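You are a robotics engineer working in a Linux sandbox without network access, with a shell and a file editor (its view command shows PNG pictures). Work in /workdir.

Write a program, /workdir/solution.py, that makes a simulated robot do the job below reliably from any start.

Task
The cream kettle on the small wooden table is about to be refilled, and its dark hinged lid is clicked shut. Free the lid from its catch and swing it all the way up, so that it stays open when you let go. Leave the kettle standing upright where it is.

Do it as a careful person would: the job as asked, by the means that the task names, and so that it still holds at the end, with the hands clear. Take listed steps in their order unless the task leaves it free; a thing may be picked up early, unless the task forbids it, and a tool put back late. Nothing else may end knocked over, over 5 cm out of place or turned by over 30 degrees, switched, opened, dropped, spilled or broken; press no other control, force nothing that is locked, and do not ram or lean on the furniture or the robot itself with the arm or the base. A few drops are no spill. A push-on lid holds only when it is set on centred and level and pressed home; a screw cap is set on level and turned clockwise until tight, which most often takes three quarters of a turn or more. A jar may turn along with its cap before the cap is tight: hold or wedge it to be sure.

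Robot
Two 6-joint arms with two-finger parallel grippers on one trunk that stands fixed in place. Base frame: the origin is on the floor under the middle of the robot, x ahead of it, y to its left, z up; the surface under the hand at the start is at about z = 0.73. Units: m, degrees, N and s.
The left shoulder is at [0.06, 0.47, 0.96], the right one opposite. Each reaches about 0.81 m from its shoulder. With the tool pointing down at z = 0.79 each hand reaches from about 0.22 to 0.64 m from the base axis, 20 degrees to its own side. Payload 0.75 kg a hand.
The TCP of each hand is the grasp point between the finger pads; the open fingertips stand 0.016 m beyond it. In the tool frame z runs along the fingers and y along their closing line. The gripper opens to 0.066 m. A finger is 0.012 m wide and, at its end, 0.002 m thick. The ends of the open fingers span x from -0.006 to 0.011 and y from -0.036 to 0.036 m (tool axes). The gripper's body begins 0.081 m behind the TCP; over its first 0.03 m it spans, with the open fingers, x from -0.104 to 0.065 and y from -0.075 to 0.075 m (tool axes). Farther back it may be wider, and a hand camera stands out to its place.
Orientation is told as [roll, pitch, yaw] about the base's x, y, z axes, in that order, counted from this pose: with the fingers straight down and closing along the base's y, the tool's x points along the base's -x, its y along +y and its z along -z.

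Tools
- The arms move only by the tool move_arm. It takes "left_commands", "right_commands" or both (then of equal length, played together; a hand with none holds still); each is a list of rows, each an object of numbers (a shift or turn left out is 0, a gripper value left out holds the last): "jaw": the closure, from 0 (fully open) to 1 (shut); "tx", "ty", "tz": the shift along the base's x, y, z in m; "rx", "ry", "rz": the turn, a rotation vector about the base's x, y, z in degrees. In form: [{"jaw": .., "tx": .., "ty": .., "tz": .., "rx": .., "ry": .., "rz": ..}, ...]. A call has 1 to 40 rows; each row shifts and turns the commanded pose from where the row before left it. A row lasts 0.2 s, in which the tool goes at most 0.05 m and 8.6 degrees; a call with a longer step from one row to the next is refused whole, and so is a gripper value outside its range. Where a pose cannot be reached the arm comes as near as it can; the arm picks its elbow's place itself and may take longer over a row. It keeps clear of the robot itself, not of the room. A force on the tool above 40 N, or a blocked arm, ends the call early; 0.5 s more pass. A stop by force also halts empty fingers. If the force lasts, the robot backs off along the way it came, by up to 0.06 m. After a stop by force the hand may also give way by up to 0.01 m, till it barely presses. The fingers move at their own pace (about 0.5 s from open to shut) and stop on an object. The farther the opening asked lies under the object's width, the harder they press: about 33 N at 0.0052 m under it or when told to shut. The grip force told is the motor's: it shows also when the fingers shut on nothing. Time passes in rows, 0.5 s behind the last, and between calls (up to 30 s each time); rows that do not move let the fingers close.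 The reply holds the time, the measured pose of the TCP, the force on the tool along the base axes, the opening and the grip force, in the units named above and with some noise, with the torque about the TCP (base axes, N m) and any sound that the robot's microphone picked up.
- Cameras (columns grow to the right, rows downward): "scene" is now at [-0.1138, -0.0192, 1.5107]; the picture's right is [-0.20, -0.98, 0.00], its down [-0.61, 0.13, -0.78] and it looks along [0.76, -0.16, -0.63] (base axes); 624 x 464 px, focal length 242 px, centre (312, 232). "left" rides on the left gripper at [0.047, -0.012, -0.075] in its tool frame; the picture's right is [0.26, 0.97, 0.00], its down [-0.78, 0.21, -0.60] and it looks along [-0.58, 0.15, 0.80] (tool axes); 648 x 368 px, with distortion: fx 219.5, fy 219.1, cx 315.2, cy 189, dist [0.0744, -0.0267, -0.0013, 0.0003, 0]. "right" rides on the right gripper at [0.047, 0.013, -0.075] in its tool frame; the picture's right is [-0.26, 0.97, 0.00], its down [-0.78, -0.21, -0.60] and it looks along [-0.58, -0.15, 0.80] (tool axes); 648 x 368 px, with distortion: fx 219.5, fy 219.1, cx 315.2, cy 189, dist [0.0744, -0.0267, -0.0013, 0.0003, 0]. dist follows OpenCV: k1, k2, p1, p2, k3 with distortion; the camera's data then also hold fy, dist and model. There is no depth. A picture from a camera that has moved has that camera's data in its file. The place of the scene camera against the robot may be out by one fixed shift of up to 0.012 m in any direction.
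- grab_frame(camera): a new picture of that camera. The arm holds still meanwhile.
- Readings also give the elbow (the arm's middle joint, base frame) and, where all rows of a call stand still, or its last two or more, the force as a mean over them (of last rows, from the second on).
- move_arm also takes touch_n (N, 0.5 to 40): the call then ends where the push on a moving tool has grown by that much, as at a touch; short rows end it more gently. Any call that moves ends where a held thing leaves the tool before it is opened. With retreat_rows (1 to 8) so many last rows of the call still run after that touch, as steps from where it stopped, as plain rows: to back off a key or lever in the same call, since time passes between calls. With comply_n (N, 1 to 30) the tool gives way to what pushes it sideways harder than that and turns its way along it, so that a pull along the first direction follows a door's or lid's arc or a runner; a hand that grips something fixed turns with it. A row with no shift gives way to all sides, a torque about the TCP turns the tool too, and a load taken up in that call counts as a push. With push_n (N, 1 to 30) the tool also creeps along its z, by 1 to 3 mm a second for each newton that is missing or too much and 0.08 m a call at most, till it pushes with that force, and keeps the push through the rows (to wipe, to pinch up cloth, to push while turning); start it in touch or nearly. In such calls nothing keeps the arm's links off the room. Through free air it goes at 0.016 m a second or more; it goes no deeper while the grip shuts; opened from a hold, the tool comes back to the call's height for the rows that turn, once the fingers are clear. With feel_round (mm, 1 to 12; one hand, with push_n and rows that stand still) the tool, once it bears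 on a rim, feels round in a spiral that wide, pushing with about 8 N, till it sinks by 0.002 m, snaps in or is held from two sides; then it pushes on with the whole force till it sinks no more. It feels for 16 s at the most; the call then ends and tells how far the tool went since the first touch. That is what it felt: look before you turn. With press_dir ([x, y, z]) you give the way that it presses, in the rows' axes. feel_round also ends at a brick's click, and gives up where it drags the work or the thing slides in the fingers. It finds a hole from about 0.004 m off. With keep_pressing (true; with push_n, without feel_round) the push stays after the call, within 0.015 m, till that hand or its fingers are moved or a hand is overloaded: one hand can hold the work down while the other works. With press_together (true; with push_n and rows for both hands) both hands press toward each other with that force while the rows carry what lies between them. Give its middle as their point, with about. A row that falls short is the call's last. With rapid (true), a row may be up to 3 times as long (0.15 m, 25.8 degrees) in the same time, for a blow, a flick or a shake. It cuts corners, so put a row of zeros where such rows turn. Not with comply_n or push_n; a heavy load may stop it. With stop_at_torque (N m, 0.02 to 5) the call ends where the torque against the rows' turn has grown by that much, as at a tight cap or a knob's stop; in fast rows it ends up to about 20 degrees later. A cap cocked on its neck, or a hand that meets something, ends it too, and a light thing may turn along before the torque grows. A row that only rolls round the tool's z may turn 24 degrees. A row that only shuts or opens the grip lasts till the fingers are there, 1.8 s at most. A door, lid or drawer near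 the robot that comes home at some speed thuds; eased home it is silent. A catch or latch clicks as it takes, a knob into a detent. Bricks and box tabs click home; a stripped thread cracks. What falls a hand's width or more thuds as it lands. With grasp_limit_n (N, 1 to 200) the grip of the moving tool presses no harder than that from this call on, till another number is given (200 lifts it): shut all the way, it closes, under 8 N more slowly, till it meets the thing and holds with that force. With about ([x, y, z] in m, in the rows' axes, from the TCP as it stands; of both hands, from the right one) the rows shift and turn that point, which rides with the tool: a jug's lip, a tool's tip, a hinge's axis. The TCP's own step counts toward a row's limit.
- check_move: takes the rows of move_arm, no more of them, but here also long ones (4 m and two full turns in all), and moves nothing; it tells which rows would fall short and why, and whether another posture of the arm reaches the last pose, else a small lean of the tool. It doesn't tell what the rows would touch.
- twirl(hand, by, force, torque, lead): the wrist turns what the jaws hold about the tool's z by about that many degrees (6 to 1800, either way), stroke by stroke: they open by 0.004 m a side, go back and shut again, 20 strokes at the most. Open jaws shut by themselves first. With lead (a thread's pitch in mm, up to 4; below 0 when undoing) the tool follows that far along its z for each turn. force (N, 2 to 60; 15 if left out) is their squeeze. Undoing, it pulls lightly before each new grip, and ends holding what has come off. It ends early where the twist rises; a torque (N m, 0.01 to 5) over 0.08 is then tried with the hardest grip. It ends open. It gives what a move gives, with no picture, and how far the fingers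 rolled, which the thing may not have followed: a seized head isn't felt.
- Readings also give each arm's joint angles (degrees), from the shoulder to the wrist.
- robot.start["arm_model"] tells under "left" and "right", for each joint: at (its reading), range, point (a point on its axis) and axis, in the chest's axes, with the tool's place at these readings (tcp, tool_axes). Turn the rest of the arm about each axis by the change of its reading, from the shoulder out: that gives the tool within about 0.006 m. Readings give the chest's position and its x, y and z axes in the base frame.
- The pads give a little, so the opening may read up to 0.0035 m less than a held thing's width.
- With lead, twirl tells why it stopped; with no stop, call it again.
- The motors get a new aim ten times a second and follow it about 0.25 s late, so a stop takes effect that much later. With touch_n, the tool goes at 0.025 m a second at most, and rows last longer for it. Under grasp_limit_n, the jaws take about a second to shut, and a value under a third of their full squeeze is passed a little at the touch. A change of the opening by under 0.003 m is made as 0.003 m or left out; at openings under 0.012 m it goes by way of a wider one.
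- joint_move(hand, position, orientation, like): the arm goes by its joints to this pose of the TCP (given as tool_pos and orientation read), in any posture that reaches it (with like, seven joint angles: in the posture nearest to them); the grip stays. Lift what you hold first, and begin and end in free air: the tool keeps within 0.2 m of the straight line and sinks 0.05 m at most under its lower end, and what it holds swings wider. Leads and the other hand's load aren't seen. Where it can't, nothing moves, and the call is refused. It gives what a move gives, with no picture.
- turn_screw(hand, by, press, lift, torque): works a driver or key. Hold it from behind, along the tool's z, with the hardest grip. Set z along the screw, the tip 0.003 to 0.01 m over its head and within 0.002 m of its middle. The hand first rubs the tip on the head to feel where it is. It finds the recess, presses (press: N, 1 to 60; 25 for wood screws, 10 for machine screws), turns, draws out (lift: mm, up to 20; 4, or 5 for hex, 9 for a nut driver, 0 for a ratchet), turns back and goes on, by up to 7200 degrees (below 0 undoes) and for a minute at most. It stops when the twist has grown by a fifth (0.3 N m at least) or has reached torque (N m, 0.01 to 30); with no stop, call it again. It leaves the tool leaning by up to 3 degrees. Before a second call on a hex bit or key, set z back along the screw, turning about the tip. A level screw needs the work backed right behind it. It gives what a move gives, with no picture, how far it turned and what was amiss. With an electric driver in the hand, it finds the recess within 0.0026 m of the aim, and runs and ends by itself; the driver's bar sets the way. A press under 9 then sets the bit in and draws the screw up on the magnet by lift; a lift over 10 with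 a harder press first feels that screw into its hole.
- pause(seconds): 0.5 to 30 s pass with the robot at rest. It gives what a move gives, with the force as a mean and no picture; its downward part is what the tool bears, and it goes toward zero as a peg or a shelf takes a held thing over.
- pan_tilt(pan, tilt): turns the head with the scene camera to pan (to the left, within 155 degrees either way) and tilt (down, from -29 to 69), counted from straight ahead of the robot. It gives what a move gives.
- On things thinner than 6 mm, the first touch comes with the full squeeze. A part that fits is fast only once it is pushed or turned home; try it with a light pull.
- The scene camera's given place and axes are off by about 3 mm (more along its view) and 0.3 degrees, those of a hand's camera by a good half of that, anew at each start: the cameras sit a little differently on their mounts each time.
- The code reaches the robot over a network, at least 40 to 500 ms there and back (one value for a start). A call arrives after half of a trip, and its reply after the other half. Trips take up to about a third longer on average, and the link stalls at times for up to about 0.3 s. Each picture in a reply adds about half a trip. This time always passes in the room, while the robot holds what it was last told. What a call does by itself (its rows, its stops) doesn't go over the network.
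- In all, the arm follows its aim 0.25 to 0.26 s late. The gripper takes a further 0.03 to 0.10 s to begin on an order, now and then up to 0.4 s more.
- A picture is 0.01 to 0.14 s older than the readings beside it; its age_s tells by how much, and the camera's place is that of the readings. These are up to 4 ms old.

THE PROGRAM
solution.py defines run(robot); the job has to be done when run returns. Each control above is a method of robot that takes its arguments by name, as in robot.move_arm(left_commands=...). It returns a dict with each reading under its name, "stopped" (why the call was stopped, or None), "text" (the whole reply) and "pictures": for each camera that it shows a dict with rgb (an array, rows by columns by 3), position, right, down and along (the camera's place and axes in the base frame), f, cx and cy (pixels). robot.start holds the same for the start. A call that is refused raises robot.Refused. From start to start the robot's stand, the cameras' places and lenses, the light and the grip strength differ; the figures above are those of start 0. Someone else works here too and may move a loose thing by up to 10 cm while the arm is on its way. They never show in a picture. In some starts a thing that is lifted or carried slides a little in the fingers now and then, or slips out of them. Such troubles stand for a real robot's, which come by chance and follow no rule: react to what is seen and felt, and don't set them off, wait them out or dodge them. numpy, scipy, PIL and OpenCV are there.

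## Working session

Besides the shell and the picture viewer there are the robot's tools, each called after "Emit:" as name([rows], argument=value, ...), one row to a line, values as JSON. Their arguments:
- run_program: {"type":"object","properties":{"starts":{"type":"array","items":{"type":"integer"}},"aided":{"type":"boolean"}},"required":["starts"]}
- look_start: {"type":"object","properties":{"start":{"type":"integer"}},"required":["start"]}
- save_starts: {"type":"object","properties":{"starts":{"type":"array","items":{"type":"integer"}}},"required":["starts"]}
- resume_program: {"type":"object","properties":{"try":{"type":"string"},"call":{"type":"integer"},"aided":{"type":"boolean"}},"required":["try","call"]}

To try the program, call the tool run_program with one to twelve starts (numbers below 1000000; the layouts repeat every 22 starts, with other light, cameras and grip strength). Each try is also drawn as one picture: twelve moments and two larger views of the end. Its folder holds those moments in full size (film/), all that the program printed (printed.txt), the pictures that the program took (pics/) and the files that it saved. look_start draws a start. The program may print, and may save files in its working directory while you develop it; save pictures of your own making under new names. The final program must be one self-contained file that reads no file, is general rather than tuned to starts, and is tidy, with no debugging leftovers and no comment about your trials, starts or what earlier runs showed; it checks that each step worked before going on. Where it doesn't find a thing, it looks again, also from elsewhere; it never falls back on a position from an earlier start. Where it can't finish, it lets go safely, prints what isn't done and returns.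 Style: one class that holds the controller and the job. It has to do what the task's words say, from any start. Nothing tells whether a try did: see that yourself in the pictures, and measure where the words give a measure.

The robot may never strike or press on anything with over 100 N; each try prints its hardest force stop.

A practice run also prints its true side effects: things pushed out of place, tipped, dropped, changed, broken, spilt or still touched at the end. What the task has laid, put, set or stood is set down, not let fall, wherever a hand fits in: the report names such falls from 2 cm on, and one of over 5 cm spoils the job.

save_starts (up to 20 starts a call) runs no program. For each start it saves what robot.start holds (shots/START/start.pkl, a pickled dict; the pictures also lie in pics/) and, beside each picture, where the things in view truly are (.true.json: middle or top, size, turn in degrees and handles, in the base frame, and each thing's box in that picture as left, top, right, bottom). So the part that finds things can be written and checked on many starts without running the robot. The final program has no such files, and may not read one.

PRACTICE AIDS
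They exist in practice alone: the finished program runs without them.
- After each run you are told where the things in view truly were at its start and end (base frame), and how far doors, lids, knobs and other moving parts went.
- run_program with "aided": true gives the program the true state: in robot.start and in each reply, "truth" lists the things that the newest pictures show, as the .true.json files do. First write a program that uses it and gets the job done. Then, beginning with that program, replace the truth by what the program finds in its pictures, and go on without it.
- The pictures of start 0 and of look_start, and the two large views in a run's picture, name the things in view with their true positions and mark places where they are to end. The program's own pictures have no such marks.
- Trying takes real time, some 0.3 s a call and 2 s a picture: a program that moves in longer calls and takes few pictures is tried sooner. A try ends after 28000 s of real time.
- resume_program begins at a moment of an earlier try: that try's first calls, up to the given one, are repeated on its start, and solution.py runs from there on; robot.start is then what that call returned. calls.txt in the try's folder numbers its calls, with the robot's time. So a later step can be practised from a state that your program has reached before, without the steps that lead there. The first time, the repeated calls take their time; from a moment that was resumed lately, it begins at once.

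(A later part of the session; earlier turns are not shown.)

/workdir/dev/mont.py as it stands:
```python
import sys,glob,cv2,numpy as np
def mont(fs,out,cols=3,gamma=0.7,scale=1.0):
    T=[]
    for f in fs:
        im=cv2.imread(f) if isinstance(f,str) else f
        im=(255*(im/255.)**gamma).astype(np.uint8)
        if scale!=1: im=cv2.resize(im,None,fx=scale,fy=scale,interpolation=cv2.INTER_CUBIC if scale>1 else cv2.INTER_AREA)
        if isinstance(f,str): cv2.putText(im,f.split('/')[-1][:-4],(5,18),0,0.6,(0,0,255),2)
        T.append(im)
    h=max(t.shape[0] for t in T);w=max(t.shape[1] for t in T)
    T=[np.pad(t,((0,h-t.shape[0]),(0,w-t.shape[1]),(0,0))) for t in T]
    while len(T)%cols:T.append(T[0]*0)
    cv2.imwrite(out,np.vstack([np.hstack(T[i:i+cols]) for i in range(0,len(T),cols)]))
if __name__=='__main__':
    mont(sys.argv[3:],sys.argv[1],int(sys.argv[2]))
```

View /workdir/dev/v.png

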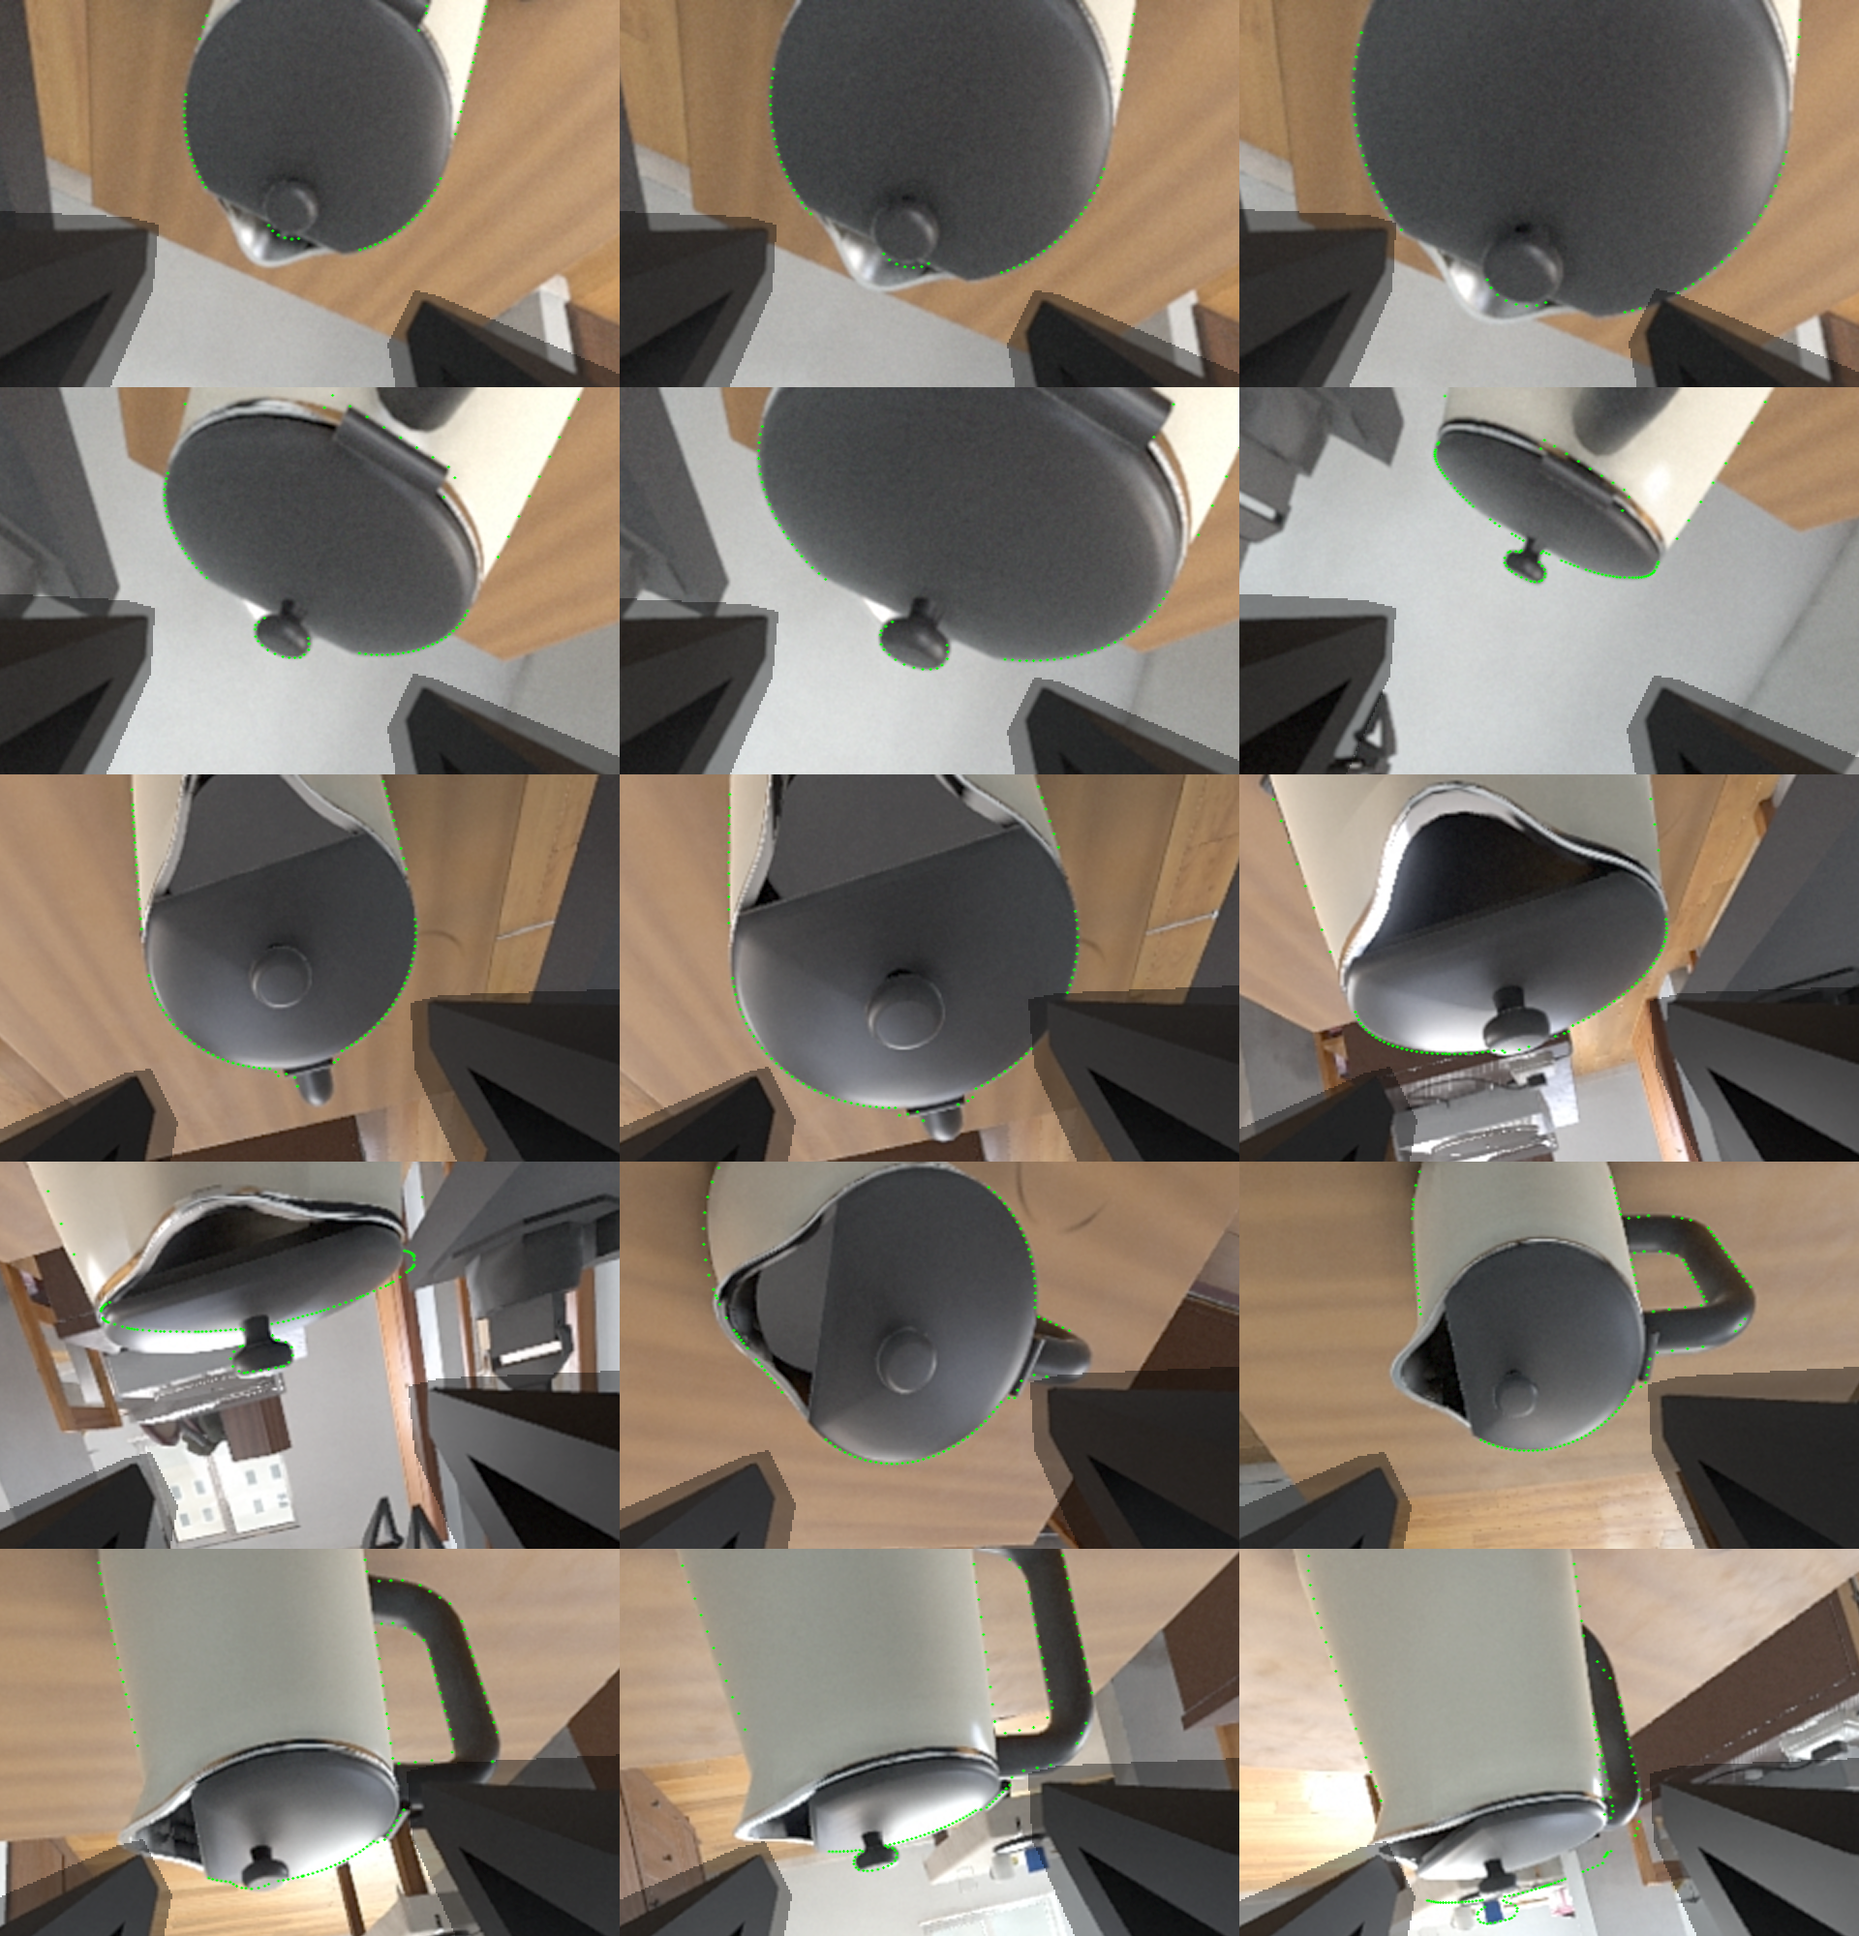

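```bash
cd /workdir; ls; ls dev runs; cat dev/base.py; cat dev/calib.py; cat dev/cam.py
```

```text
dev
pics
runs
shots
solution.py
start0
dev:
S.pkl
base.py
calib.py
cam.py
kin.py
m_left.png
m_right.png
m_scene.png
mont.py
tq.py
v.png
v2.png

runs:
003_start0
004_start0
005_start0
006_start1
007_start0
008_start0
import pickle
import numpy as np
from scipy.spatial.transform import Rotation as Rot
R0=np.diag([-1.,1,-1])
def ori(r): return Rot.from_euler('xyz',r,degrees=True).as_matrix()@R0
def rpy(R): return Rot.from_matrix(R@R0).as_euler('xyz',degrees=True)
def rot(ax,d): return Rot.from_rotvec(np.array(ax,float)/np.linalg.norm(ax)*np.radians(d)).as_matrix()
np.set_printoptions(precision=4,suppress=True,linewidth=200)
class B:
    def __init__(s,robot):
        s.r=robot; s.last=robot.start; s.log=[]; s.n=0
        s.cmd={h:s.pose(h) for h in('left','right')}
    def pose(s,h): return np.array(s.last[h+'_tool_pos']),ori(s.last[h+'_orientation'])
    def rows(s,h,poses,jaw=None,step=0.03,ang=6):
        p,R=s.cmd[h]; out=[]
        for q,Q in poses:
            d=np.array(q)-p; w=Rot.from_matrix(Q@R.T).as_rotvec(degrees=True)
            n=int(max(1,np.ceil(np.linalg.norm(d)/step),np.ceil(np.linalg.norm(w)/ang)))
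            for i in range(n):
                r=dict(zip(('tx','ty','tz','rx','ry','rz'),map(float,np.r_[d,w]/n)))
                if jaw is not None: r['jaw']=jaw
                out.append(r)
            p,R=np.array(q),Q
        s.cmd[h]=(p,R)
        return out
    def go(s,h,p,R,jaw=None,step=0.03,ang=6,still=0,**kw):
        return s.path(h,[(p,R)],jaw,step,ang,still,**kw)
    def path(s,h,poses,jaw=None,step=0.03,ang=6,still=0,**kw):
        rows=s.rows(h,poses,jaw,step,ang)+[{'tx':0.0}]*still
        for i in range(0,len(rows),40):
            s.last=s.r.move_arm(**{h+'_commands':rows[i:i+40]},**kw)
            s.show(h)
            if s.last['stopped'] or 'out of reach' in s.last['text']: s.cmd[h]=s.pose(h); break
        return s.last
    def show(s,h):
        L=s.last;p,R=s.pose(h)
        print(h,'t',L['time'],'pos',p,'err',(p-s.cmd[h][0])*1000,'rerr',Rot.from_matrix(R@s.cmd[h][1].T).as_rotvec(degrees=True).round(1),'F',L[h+'_force'],'T',L[h+'_wrist_torque'],'w',L[h+'_grip_width'],L[h+'_grasp_force'],'q',L[h+'_joint angles'],'stop',L['stopped'],)
    def snap(s,cam,tag=''):
        r=s.r.grab_frame(camera=cam)
        d={k:v for k,v in r.items()}
        for k,v in s.last.items():
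            if k not in d and k not in('pictures',): d[k]=v
        pickle.dump(d,open(f'snap_{s.n:02d}_{cam}{tag}.pkl','wb')); s.n+=1
        return r
    def thing(s,name,src=None):
        for t in (src or s.last).get('truth',[]):
            if t['name']==name: return t
def look(cam_p,target,hand,up):
    """tool pose with the camera at cam_p and the tool's z such that the camera's axis meets target"""
    al=np.array([-0.58,0.15 if hand=='left' else -0.15,0.80]);al/=np.linalg.norm(al)
    c=np.array([0.047,-0.012 if hand=='left' else 0.013,-0.075])
def tr(b):
    l=b.thing('kettle lid');k=b.thing('kettle')
    if l and k: print('     TRUTH lid',l['now'],l['handles'],'kettle',k['centre'],k['yaw'],k['tilt'], [x for x in b.last['text'].split('\n') if not x.startswith(('left','right','chest','head','time'))])
import sys,glob,pickle,json;sys.path.insert(0,'/workdir/dev')
import numpy as np,cv2
from scipy.spatial.transform import Rotation as Rot
from scipy.optimize import least_squares
from scipy.ndimage import map_coordinates
from base import ori,rot
from mont import mont
def ring(r,z,u=0.,n=48):
    a=np.linspace(0,2*np.pi,n,endpoint=False); return np.c_[u+r*np.cos(a),r*np.sin(a),np.full(n,z)]
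S0=dict(r0=.070,z0=.006,r1=.077,z1=.02,r2=.0765,r3=.0725,r4=.066,r5=.0585,lr=.057,lz0=.198,lz1=.202,lz2=.2085,lz3=.211,cut=-.036,
 kr=.012,kz=.222,kh=.005,ku=-.0165,sr=.005,hr=.012,hv=.011,hz1=.174,hu1=.10,hu2=.121,hz2=.155,hu3=.124,hz3=.07,hu4=.105,hz4=.05,bw=.02,br=.004)
HINGE=np.array([.0585,0,.199])
def ball(u,z,r,rv):
    P=np.vstack([ring(np.cos(t),np.sin(t),n=16) for t in np.radians([-90,-67,-45,-22,0,22,45,67,90])])
    return P*[r,rv,r]+[u,0,z]
def parts(S):
    g=type('o',(),S)
    prof=[(g.r0,g.z0),(g.r1,g.z1),(g.r2,.04),(g.r3,.08),(g.r4,.135),(g.r5,.193)]
    body=np.vstack([ring(r,z) for r,z in prof])
    L=[]
    for f,z in ((1,g.lz0),(1,g.lz0+.002),(.9,g.lz1),(.75,(g.lz1*.55+g.lz2*.45)),(.5,g.lz2),(.25,g.lz2*.25+g.lz3*.75),(.02,g.lz3)):
        P=ring(g.lr*f,z,n=72); over=P[:,0]<g.cut; P[over,0]=g.cut
        P[over,1]=np.clip(P[over,1],-np.sqrt(max((g.lr*f)**2-g.cut**2,0)),np.sqrt(max((g.lr*f)**2-g.cut**2,0)))
        L.append(P)
    head=np.vstack([ring(g.kr*f,g.kz+g.kh*h,g.ku,24) for f,h in ((.6,-1),(.9,-.6),(1,0),(.9,.65),(.65,1))])
    stem=np.vstack([ring(g.sr,z,g.ku,12) for z in(.209,.219)])
    path=[(.06,g.hz1),(g.hu1,g.hz1),(g.hu2,g.hz2),(g.hu3,g.hz3),(g.hu4,g.hz4),(.075,g.hz4)]
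    out=[('body',body,0,90),('lid',np.vstack(L),1,120),('head',head,1,24),('stem',stem,1,8)]
    for i in range(5):
        out.append((f'h{i}',np.vstack([ball(*path[i],g.hr,g.hv),ball(*path[i+1],g.hr,g.hv)]),0,40 if i==2 else 20))
    bar=np.vstack([ring(g.br,v,n=12)[:,[0,2,1]]+HINGE for v in(-g.bw,g.bw)])
    out.append(('bar',bar,1,20))
    return out
def pix(p,c):
    x,y=c[...,0]/c[...,2],c[...,1]/c[...,2]
    k1,k2,p1,p2,k3=p.get('dist',np.zeros(5))
    r2=np.minimum(x*x+y*y,3); g=1+k1*r2+k2*r2**2+k3*r2**3
    return np.stack([p['f']*(x*g+2*p1*x*y+p2*(r2+2*x*x))+p['cx'],p.get('fy',p['f'])*(y*g+p1*(r2+2*y*y)+2*p2*x*y)+p['cy']],-1)
def tocam(v,x,P,onlid):
    if v['lid']: P=np.where(np.reshape(onlid,(-1,1)),(P-HINGE)@rot([0,1,0],v['lid']).T+HINGE,P)
    W=P@rot([0,0,1],v['yaw']).T+v['pos']+x[:3]
    p=v['p'];R=np.array([p['right'],p['down'],p['along']])
    return ((W-v['piv'])@Rot.from_rotvec(x[3:6]).as_matrix()+v['piv']-p['position'])@R.T
def contour(v,x,S):
    PP=parts(S);hulls=[];res=[];off=0
    for name,P,onlid,n in PP:
        c=tocam(v,x,P,onlid); ok=np.flatnonzero(c[:,2]>.015)
        if len(ok)<4: hulls.append(None);res.append(None);off+=len(P);continue
        q=(c[ok,:2]/c[ok,2:]*1000).astype(np.float32)
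        i=cv2.convexHull(q,returnPoints=False)[:,0];hulls.append(q[i]);i=ok[np.r_[i,i[0]]]
        s=np.r_[0,np.cumsum(np.linalg.norm(np.diff(P[i],axis=0),axis=1))]
        t=np.interp((np.arange(n)+.5)/n*s[-1],s,np.arange(len(s)));j=t.astype(int);f=t-j
        res.append((i[j]+off,i[j+1]+off,f));off+=len(P)
    ALL=np.vstack([p[1] for p in PP]);LID=np.concatenate([[p[2]]*len(p[1]) for p in PP]);C=tocam(v,x,ALL,LID)
    out=[]
    H,W=v['p']['rgb'].shape[:2]
    for k,r in enumerate(res):
        if r is None: continue
        a,b,f=r;c=C[a]*(1-f[:,None])+C[b]*f[:,None];u=pix(v['p'],c)
        d=pix(v['p'],c+(C[b]-C[a])*.01)-u;d/=np.linalg.norm(d,axis=1)[:,None]+1e-12;nrm=np.c_[d[:,1],-d[:,0]]
        q=c[:,:2]/c[:,2:]*1000
        ok=(u[:,0]>3)&(u[:,0]<W-4)&(u[:,1]>3)&(u[:,1]<H-4)
        ok&=v['free'][np.clip(u[:,1],0,H-1).astype(int),np.clip(u[:,0],0,W-1).astype(int)]>0
        over=np.zeros(len(a),bool)
        for m,h in enumerate(hulls):
            if m==k or h is None: continue
            ins=np.array([cv2.pointPolygonTest(h,(float(s),float(t)),True)>-1 for s,t in q])
            if m==0: over=ins
            else: ok&=~ins
        P=ALL[a]*(1-f[:,None])+ALL[b]*f[:,None]
        if k==0: ok&=(P[:,2]<.185)&~((P[:,0]<-.035)&(P[:,2]>.15))
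        elif PP[k][0][0]=='h' and k>3: ok&=~over
        elif k==1: ok&=~over&(P[:,0]>S['cut']+.001)|(v['lid']>30)&~over
        out.append((a[ok],b[ok],f[ok],u[ok],nrm[ok],np.full(ok.sum(),k)))
    return [np.concatenate(z) for z in zip(*out)]
def feats(p):
    im=cv2.GaussianBlur(p['rgb'].astype(np.float32),(0,0),.8)
    return im.mean(2),np.log((im[...,0]+10)/(im[...,2]+10))
def search(v,u,nrm,k,L):
    t=np.arange(-L-1,L+1.01,.5);X=u[:,None]+t[None,:,None]*nrm[:,None]
    lum,ch=[map_coordinates(F,[X[...,1]-.5,X[...,0]-.5],order=1,mode='nearest') for F in v['F']]
    dl=(lum[:,4:]-lum[:,:-4])/(lum.mean(1,keepdims=True)+20);dc=ch[:,4:]-ch[:,:-4];t=t[2:-2]
    r=np.where((k==0)[:,None],np.hypot(np.maximum(dc,0)*1.5,dl*.7),np.hypot(np.maximum(dl,0),np.maximum(dc,0)*.7))
    w=r*np.exp(-.5*(t/L)**2);j=np.clip(w.argmax(1),1,len(t)-2);i=np.arange(len(j))
    a,b,c=r[i,j-1],r[i,j],r[i,j+1];den=a-2*b+c
    return t[j]+.5*np.clip(.5*(a-c)/np.where(den<0,den,-1e9),-1,1),np.clip(b/.15,0,1)*(b>.04)
def load(f):
    d=pickle.load(open(f,'rb'));(c,p),=d['pictures'].items()
    T={t['name']:t for t in d['truth']}
    if 'kettle lid' not in T or c=='scene': return None
    l=T['kettle lid'];ax=np.array(l['axis']);yaw=np.degrees(np.arctan2(-ax[0],ax[1]))
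    v=dict(p=p,f=f,c=c,yaw=yaw,lid=l['now'] if l['now']>1 else 0,pos=np.array(l['pivot'])-rot([0,0,1],yaw)@HINGE,piv=np.array(d[c+'_tool_pos']),F=feats(p))
    R=ori(d[c+'_orientation']);free=np.ones(p['rgb'].shape[:2],np.uint8);w=d[c+'_grip_width']/2
    Rc=np.array([p['right'],p['down'],p['along']])
    for s in(-1,1):
        P=np.array([[x,s*(w+y),z] for x,y,z in [(.010,-.002,.018),(-.006,-.002,.018),(.010,.004,.018),(.022,.03,-.035),(.022,-.002,-.035),(-.02,-.002,-.06),(.022,.04,-.055),(.022,-.002,-.06)]])
        c_=(v['piv']+P@R.T-p['position'])@Rc.T
        cv2.fillConvexPoly(free,cv2.convexHull(pix(p,c_).astype(np.int32)),0)
    v['free']=free
    return v
def fit(v,S,x,Ls):
    PP=parts(S);ALL=np.vstack([p[1] for p in PP]);LID=np.concatenate([[p[2]]*len(p[1]) for p in PP])
    for L in Ls:
        a,b,f,u,n,k=contour(v,x,S);t,w=search(v,u,n,k,L);P=ALL[a]*(1-f[:,None])+ALL[b]*f[:,None];tg=u+t[:,None]*n
        def r(y):
            e=((pix(v['p'],tocam(v,y,P,LID[a]))-tg)*n).sum(1)
            s=max(L/5,.7)
            return np.r_[w*np.sign(e)*np.sqrt(np.log1p((e/s)**2)),y[:3]/.01,y[3:]/.05]
        x=least_squares(r,x,x_scale=[.01]*3+[.05]*3,max_nfev=8).x
    v['obs']=(a,b,f,tg,n,w,k);v['x']=x
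    return x
def draw(v,S,sc=2):
    im=cv2.resize(v['p']['rgb'][:,:,::-1],None,fx=sc,fy=sc,interpolation=cv2.INTER_CUBIC)
    im[cv2.resize(v['free'],None,fx=sc,fy=sc)==0]//=2
    a,b,f,u,n,k=contour(v,v['x'],S)
    for q in u: cv2.circle(im,tuple(((q*sc-.5)*16).astype(int)),14,(0,255,0),-1,cv2.LINE_AA,4)
    return im[:200*sc,170*sc:490*sc]
if __name__=='__main__':
    fs=sorted(glob.glob('/workdir/runs/003_start0/snap*')+glob.glob('/workdir/runs/006_start1/snap*'))+['/workdir/runs/008_start0/snap_08_left.pkl']
    V=[v for v in map(load,fs) if v]
    S=dict(S0)
    for v in V: fit(v,S,np.zeros(6),[20,20,14,10,7,5,4])
    keys=[k for k in S if k not in('ku','kz')]
    for it in range(4):
        def r(z):
            T=dict(S);T.update(zip(keys,z[:len(keys)]));PP=parts(T);ALL=np.vstack([p[1] for p in PP]);LID=np.concatenate([[p[2]]*len(p[1]) for p in PP])
            o=[(z[:len(keys)]-[S0[k] for k in keys])/.002,[(max(T['r1'],T['r2'])-.078)/.0001,(T['hu3']+T['hr']-.1375)/.0003]]
            for i,v in enumerate(V):
                y=z[len(keys)+6*i:][:6];a,b,f,tg,n,w,k=v['obs'];P=ALL[a]*(1-f[:,None])+ALL[b]*f[:,None]
                e=((pix(v['p'],tocam(v,y,P,LID[a]))-tg)*n).sum(1)
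                o+=[w*np.sign(e)*np.sqrt(np.log1p((e/.8)**2)),y[:3]/.008,y[3:]/.05]
            return np.concatenate(o)
        z=np.r_[[S[k] for k in keys],np.concatenate([v['x'] for v in V])]
        z=least_squares(r,z,x_scale=.01,max_nfev=6).x
        S.update(zip(keys,z[:len(keys)]))
        for i,v in enumerate(V): fit(v,S,z[len(keys)+6*i:][:6],[5,4])
        print({k:round(float(x),4) for k,x in S.items()},flush=True)
    for v in V: print(v['f'][-28:],(v['x'][:3]*1000).round(1),np.degrees(v['x'][3:]).round(1))
    pickle.dump((S,[v['x'] for v in V]),open('/workdir/dev/S.pkl','wb'))
    T=[draw(v,S) for v in V]
    mont(T[:15],'/workdir/dev/v.png',3);mont(T[15:],'/workdir/dev/v2.png',3)
import numpy as np,cv2,pickle
def proj(p,X,R=None,t=None):
    R=np.array([p['right'],p['down'],p['along']]) if R is None else R
    t=np.array(p['position']) if t is None else t
    c=(np.atleast_2d(X)-t)@R.T
    x,y=c[:,0]/c[:,2],c[:,1]/c[:,2]
    k1,k2,p1,p2,k3=p.get('dist',np.zeros(5))
    r2=x*x+y*y; g=1+k1*r2+k2*r2**2+k3*r2**3
    xd=x*g+2*p1*x*y+p2*(r2+2*x*x); yd=y*g+p1*(r2+2*y*y)+2*p2*x*y
    return np.c_[p['f']*xd+p['cx'],p.get('fy',p['f'])*yd+p['cy']]
```

```bash
cd /workdir; cat solution.py | sed -n '/^def run/,$p'; cat shots/0/pics/*scene*.true.json; ls shots/0 shots/0/pics; cat dev/kin.py
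```

```text
def run(robot):
    b=B(robot)
    lid=b.thing('kettle lid'); k=np.array(lid['handles'][0]); piv=np.array(lid['pivot']); a0=lid['now']
    p0,R=b.cmd['left']
    b.cmd['left']=(p0+np.array([-.6,-3.9,20.3])/1000,rot([-1,0,0],45)@ori([0,0,-90]))
    off=p0-k
    for a in [10,15,20,30,40,50,60,70,76,80,83,86,89,92]:
        Q=rot([-1,0,0],a-a0)
        Rt=rot([-1,0,0],45+min(a,82)*.45)@ori([0,0,-90])
        b.go('left',piv+Q@(k-piv)+off+[0,0,.01*np.cos(np.radians(a))],Rt,step=.004,ang=2,still=2); tr(b)
        if a in(30,60,83,92): b.snap('left');b.snap('right')
    b.go('left',*b.cmd['left'],jaw=0.3,still=4);tr(b)
    p,R=b.cmd['left']
    b.go('left',p-R[:,2]*.06+[0,0,.02],R,step=.01,still=2);tr(b);b.snap('left');b.snap('right')
    p,R=b.cmd['right']
    b.go('right',p+[0,0,.05],R,step=.01,still=2);tr(b)
    b.go('right',p+[0,-.08,.08],R,step=.02,still=2);tr(b);b.snap('right');b.snap('scene')
    b.last=robot.pause(seconds=10);tr(b)
{"time_s": 0.0, "things": [{"name": "kettle lid", "centre": [0.389, -0.032, 0.929], "handles": [[0.389, -0.048, 0.952]], "moves": "turns", "axis": [-1.0, 0.0, 0.0], "pivot": [0.389, 0.027, 0.929], "now": -0.0, "shut_open": [0.0, 82.0], "box": [262, 267, 299, 297]}, {"name": "kettle", "centre": [0.389, -0.004, 0.828], "size": [0.219, 0.156, 0.196], "yaw": 90.0, "tilt": 0, "foot_top_z": [0.73, 0.926], "handles": [[0.389, 0.09, 0.843]], "box": [241, 271, 309, 338]}]}shots/0:
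pics
start.pkl

shots/0/pics:
000_left.json
000_left.png
000_left.true.json
000_right.json
000_right.png
000_right.true.json
000_scene.json
000_scene.png
000_scene.true.json
import numpy as np,pickle
from scipy.spatial.transform import Rotation as Rot
from scipy.optimize import least_squares
st=pickle.load(open('/workdir/shots/0/start.pkl','rb'))
AM=st['arm_model']; CH=np.array([0,0,0.96])
R0=np.diag([-1.,1,-1])
def ori(r): return Rot.from_euler('xyz',r,degrees=True).as_matrix()@R0
def rpy(R): return Rot.from_matrix(R@R0).as_euler('xyz',degrees=True)
def fk(h,q):
    m=AM[h]; R=np.eye(3); t=np.zeros(3); pts=[]
    for i in range(7):
        if i==2: continue
        a=np.array(m['axis'][i]); p=np.array(m['point'][i])
        pts.append(R@p+t+CH)
        Ri=Rot.from_rotvec(a/np.linalg.norm(a)*np.radians(q[i]-m['at'][i])).as_matrix()
        t=t+R@(p-Ri@p); R=R@Ri
    return R@np.array(m['tcp'])+t+CH, R@np.array(m['tool_axes']).T, pts
def ik(h,p,R,q0=None):
    m=AM[h]; idx=[0,1,3,4,5,6]
    q=np.array(m['at'] if q0 is None else q0,float)
    lo=np.array([m['range'][i][0] for i in idx]);hi=np.array([m['range'][i][1] for i in idx])
    def f(x):
        q[idx]=x; a,b,_=fk(h,q)
        return np.r_[(a-p)*1000,Rot.from_matrix(b@R.T).as_rotvec()*200]
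    r=least_squares(f,np.clip(q[idx],lo+.1,hi-.1),bounds=(lo,hi))
    q[idx]=r.x
    return q.copy(),np.linalg.norm(r.fun)
def rot(ax,d): return Rot.from_rotvec(np.array(ax,float)/np.linalg.norm(ax)*np.radians(d)).as_matrix()
if __name__=='__main__':
    np.set_printoptions(precision=1,suppress=True)
    for piv in ([.389,.027,.929],[.339,.077,.929]):
      for h,yaw in (('left',-90),('right',90)):
        for t0,t1 in ((0,82),(20,82),(30,60),(-30,0),(-45,-20)):
            q=None;out=[]
            for a in (0,20,41,60,82):
                p=np.array(piv)+rot([-1,0,0],a)@np.array([0,-.075,.033])
                R=rot([-1,0,0],t0+(t1-t0)*a/82)@ori([0,0,yaw])
                q,e=ik(h,p,R,q);out.append(round(e,1))
                if a==0:qs=q
            print(piv,h,t0,t1,np.array(out),qs,q)
def jac(h,q):
    m=AM[h]; R=np.eye(3); t=np.zeros(3); A=[];P=[]
    for i in range(7):
        if i==2: continue
        a=np.array(m['axis'][i]); p=np.array(m['point'][i])
        P.append(R@p+t); A.append(R@a)
        Ri=Rot.from_rotvec(a/np.linalg.norm(a)*np.radians(q[i]-m['at'][i])).as_matrix()
        t=t+R@(p-Ri@p); R=R@Ri
    x=R@np.array(m['tcp'])+t
    return np.array([np.r_[np.cross(a,x-p),a] for a,p in zip(A,P)]).T
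```

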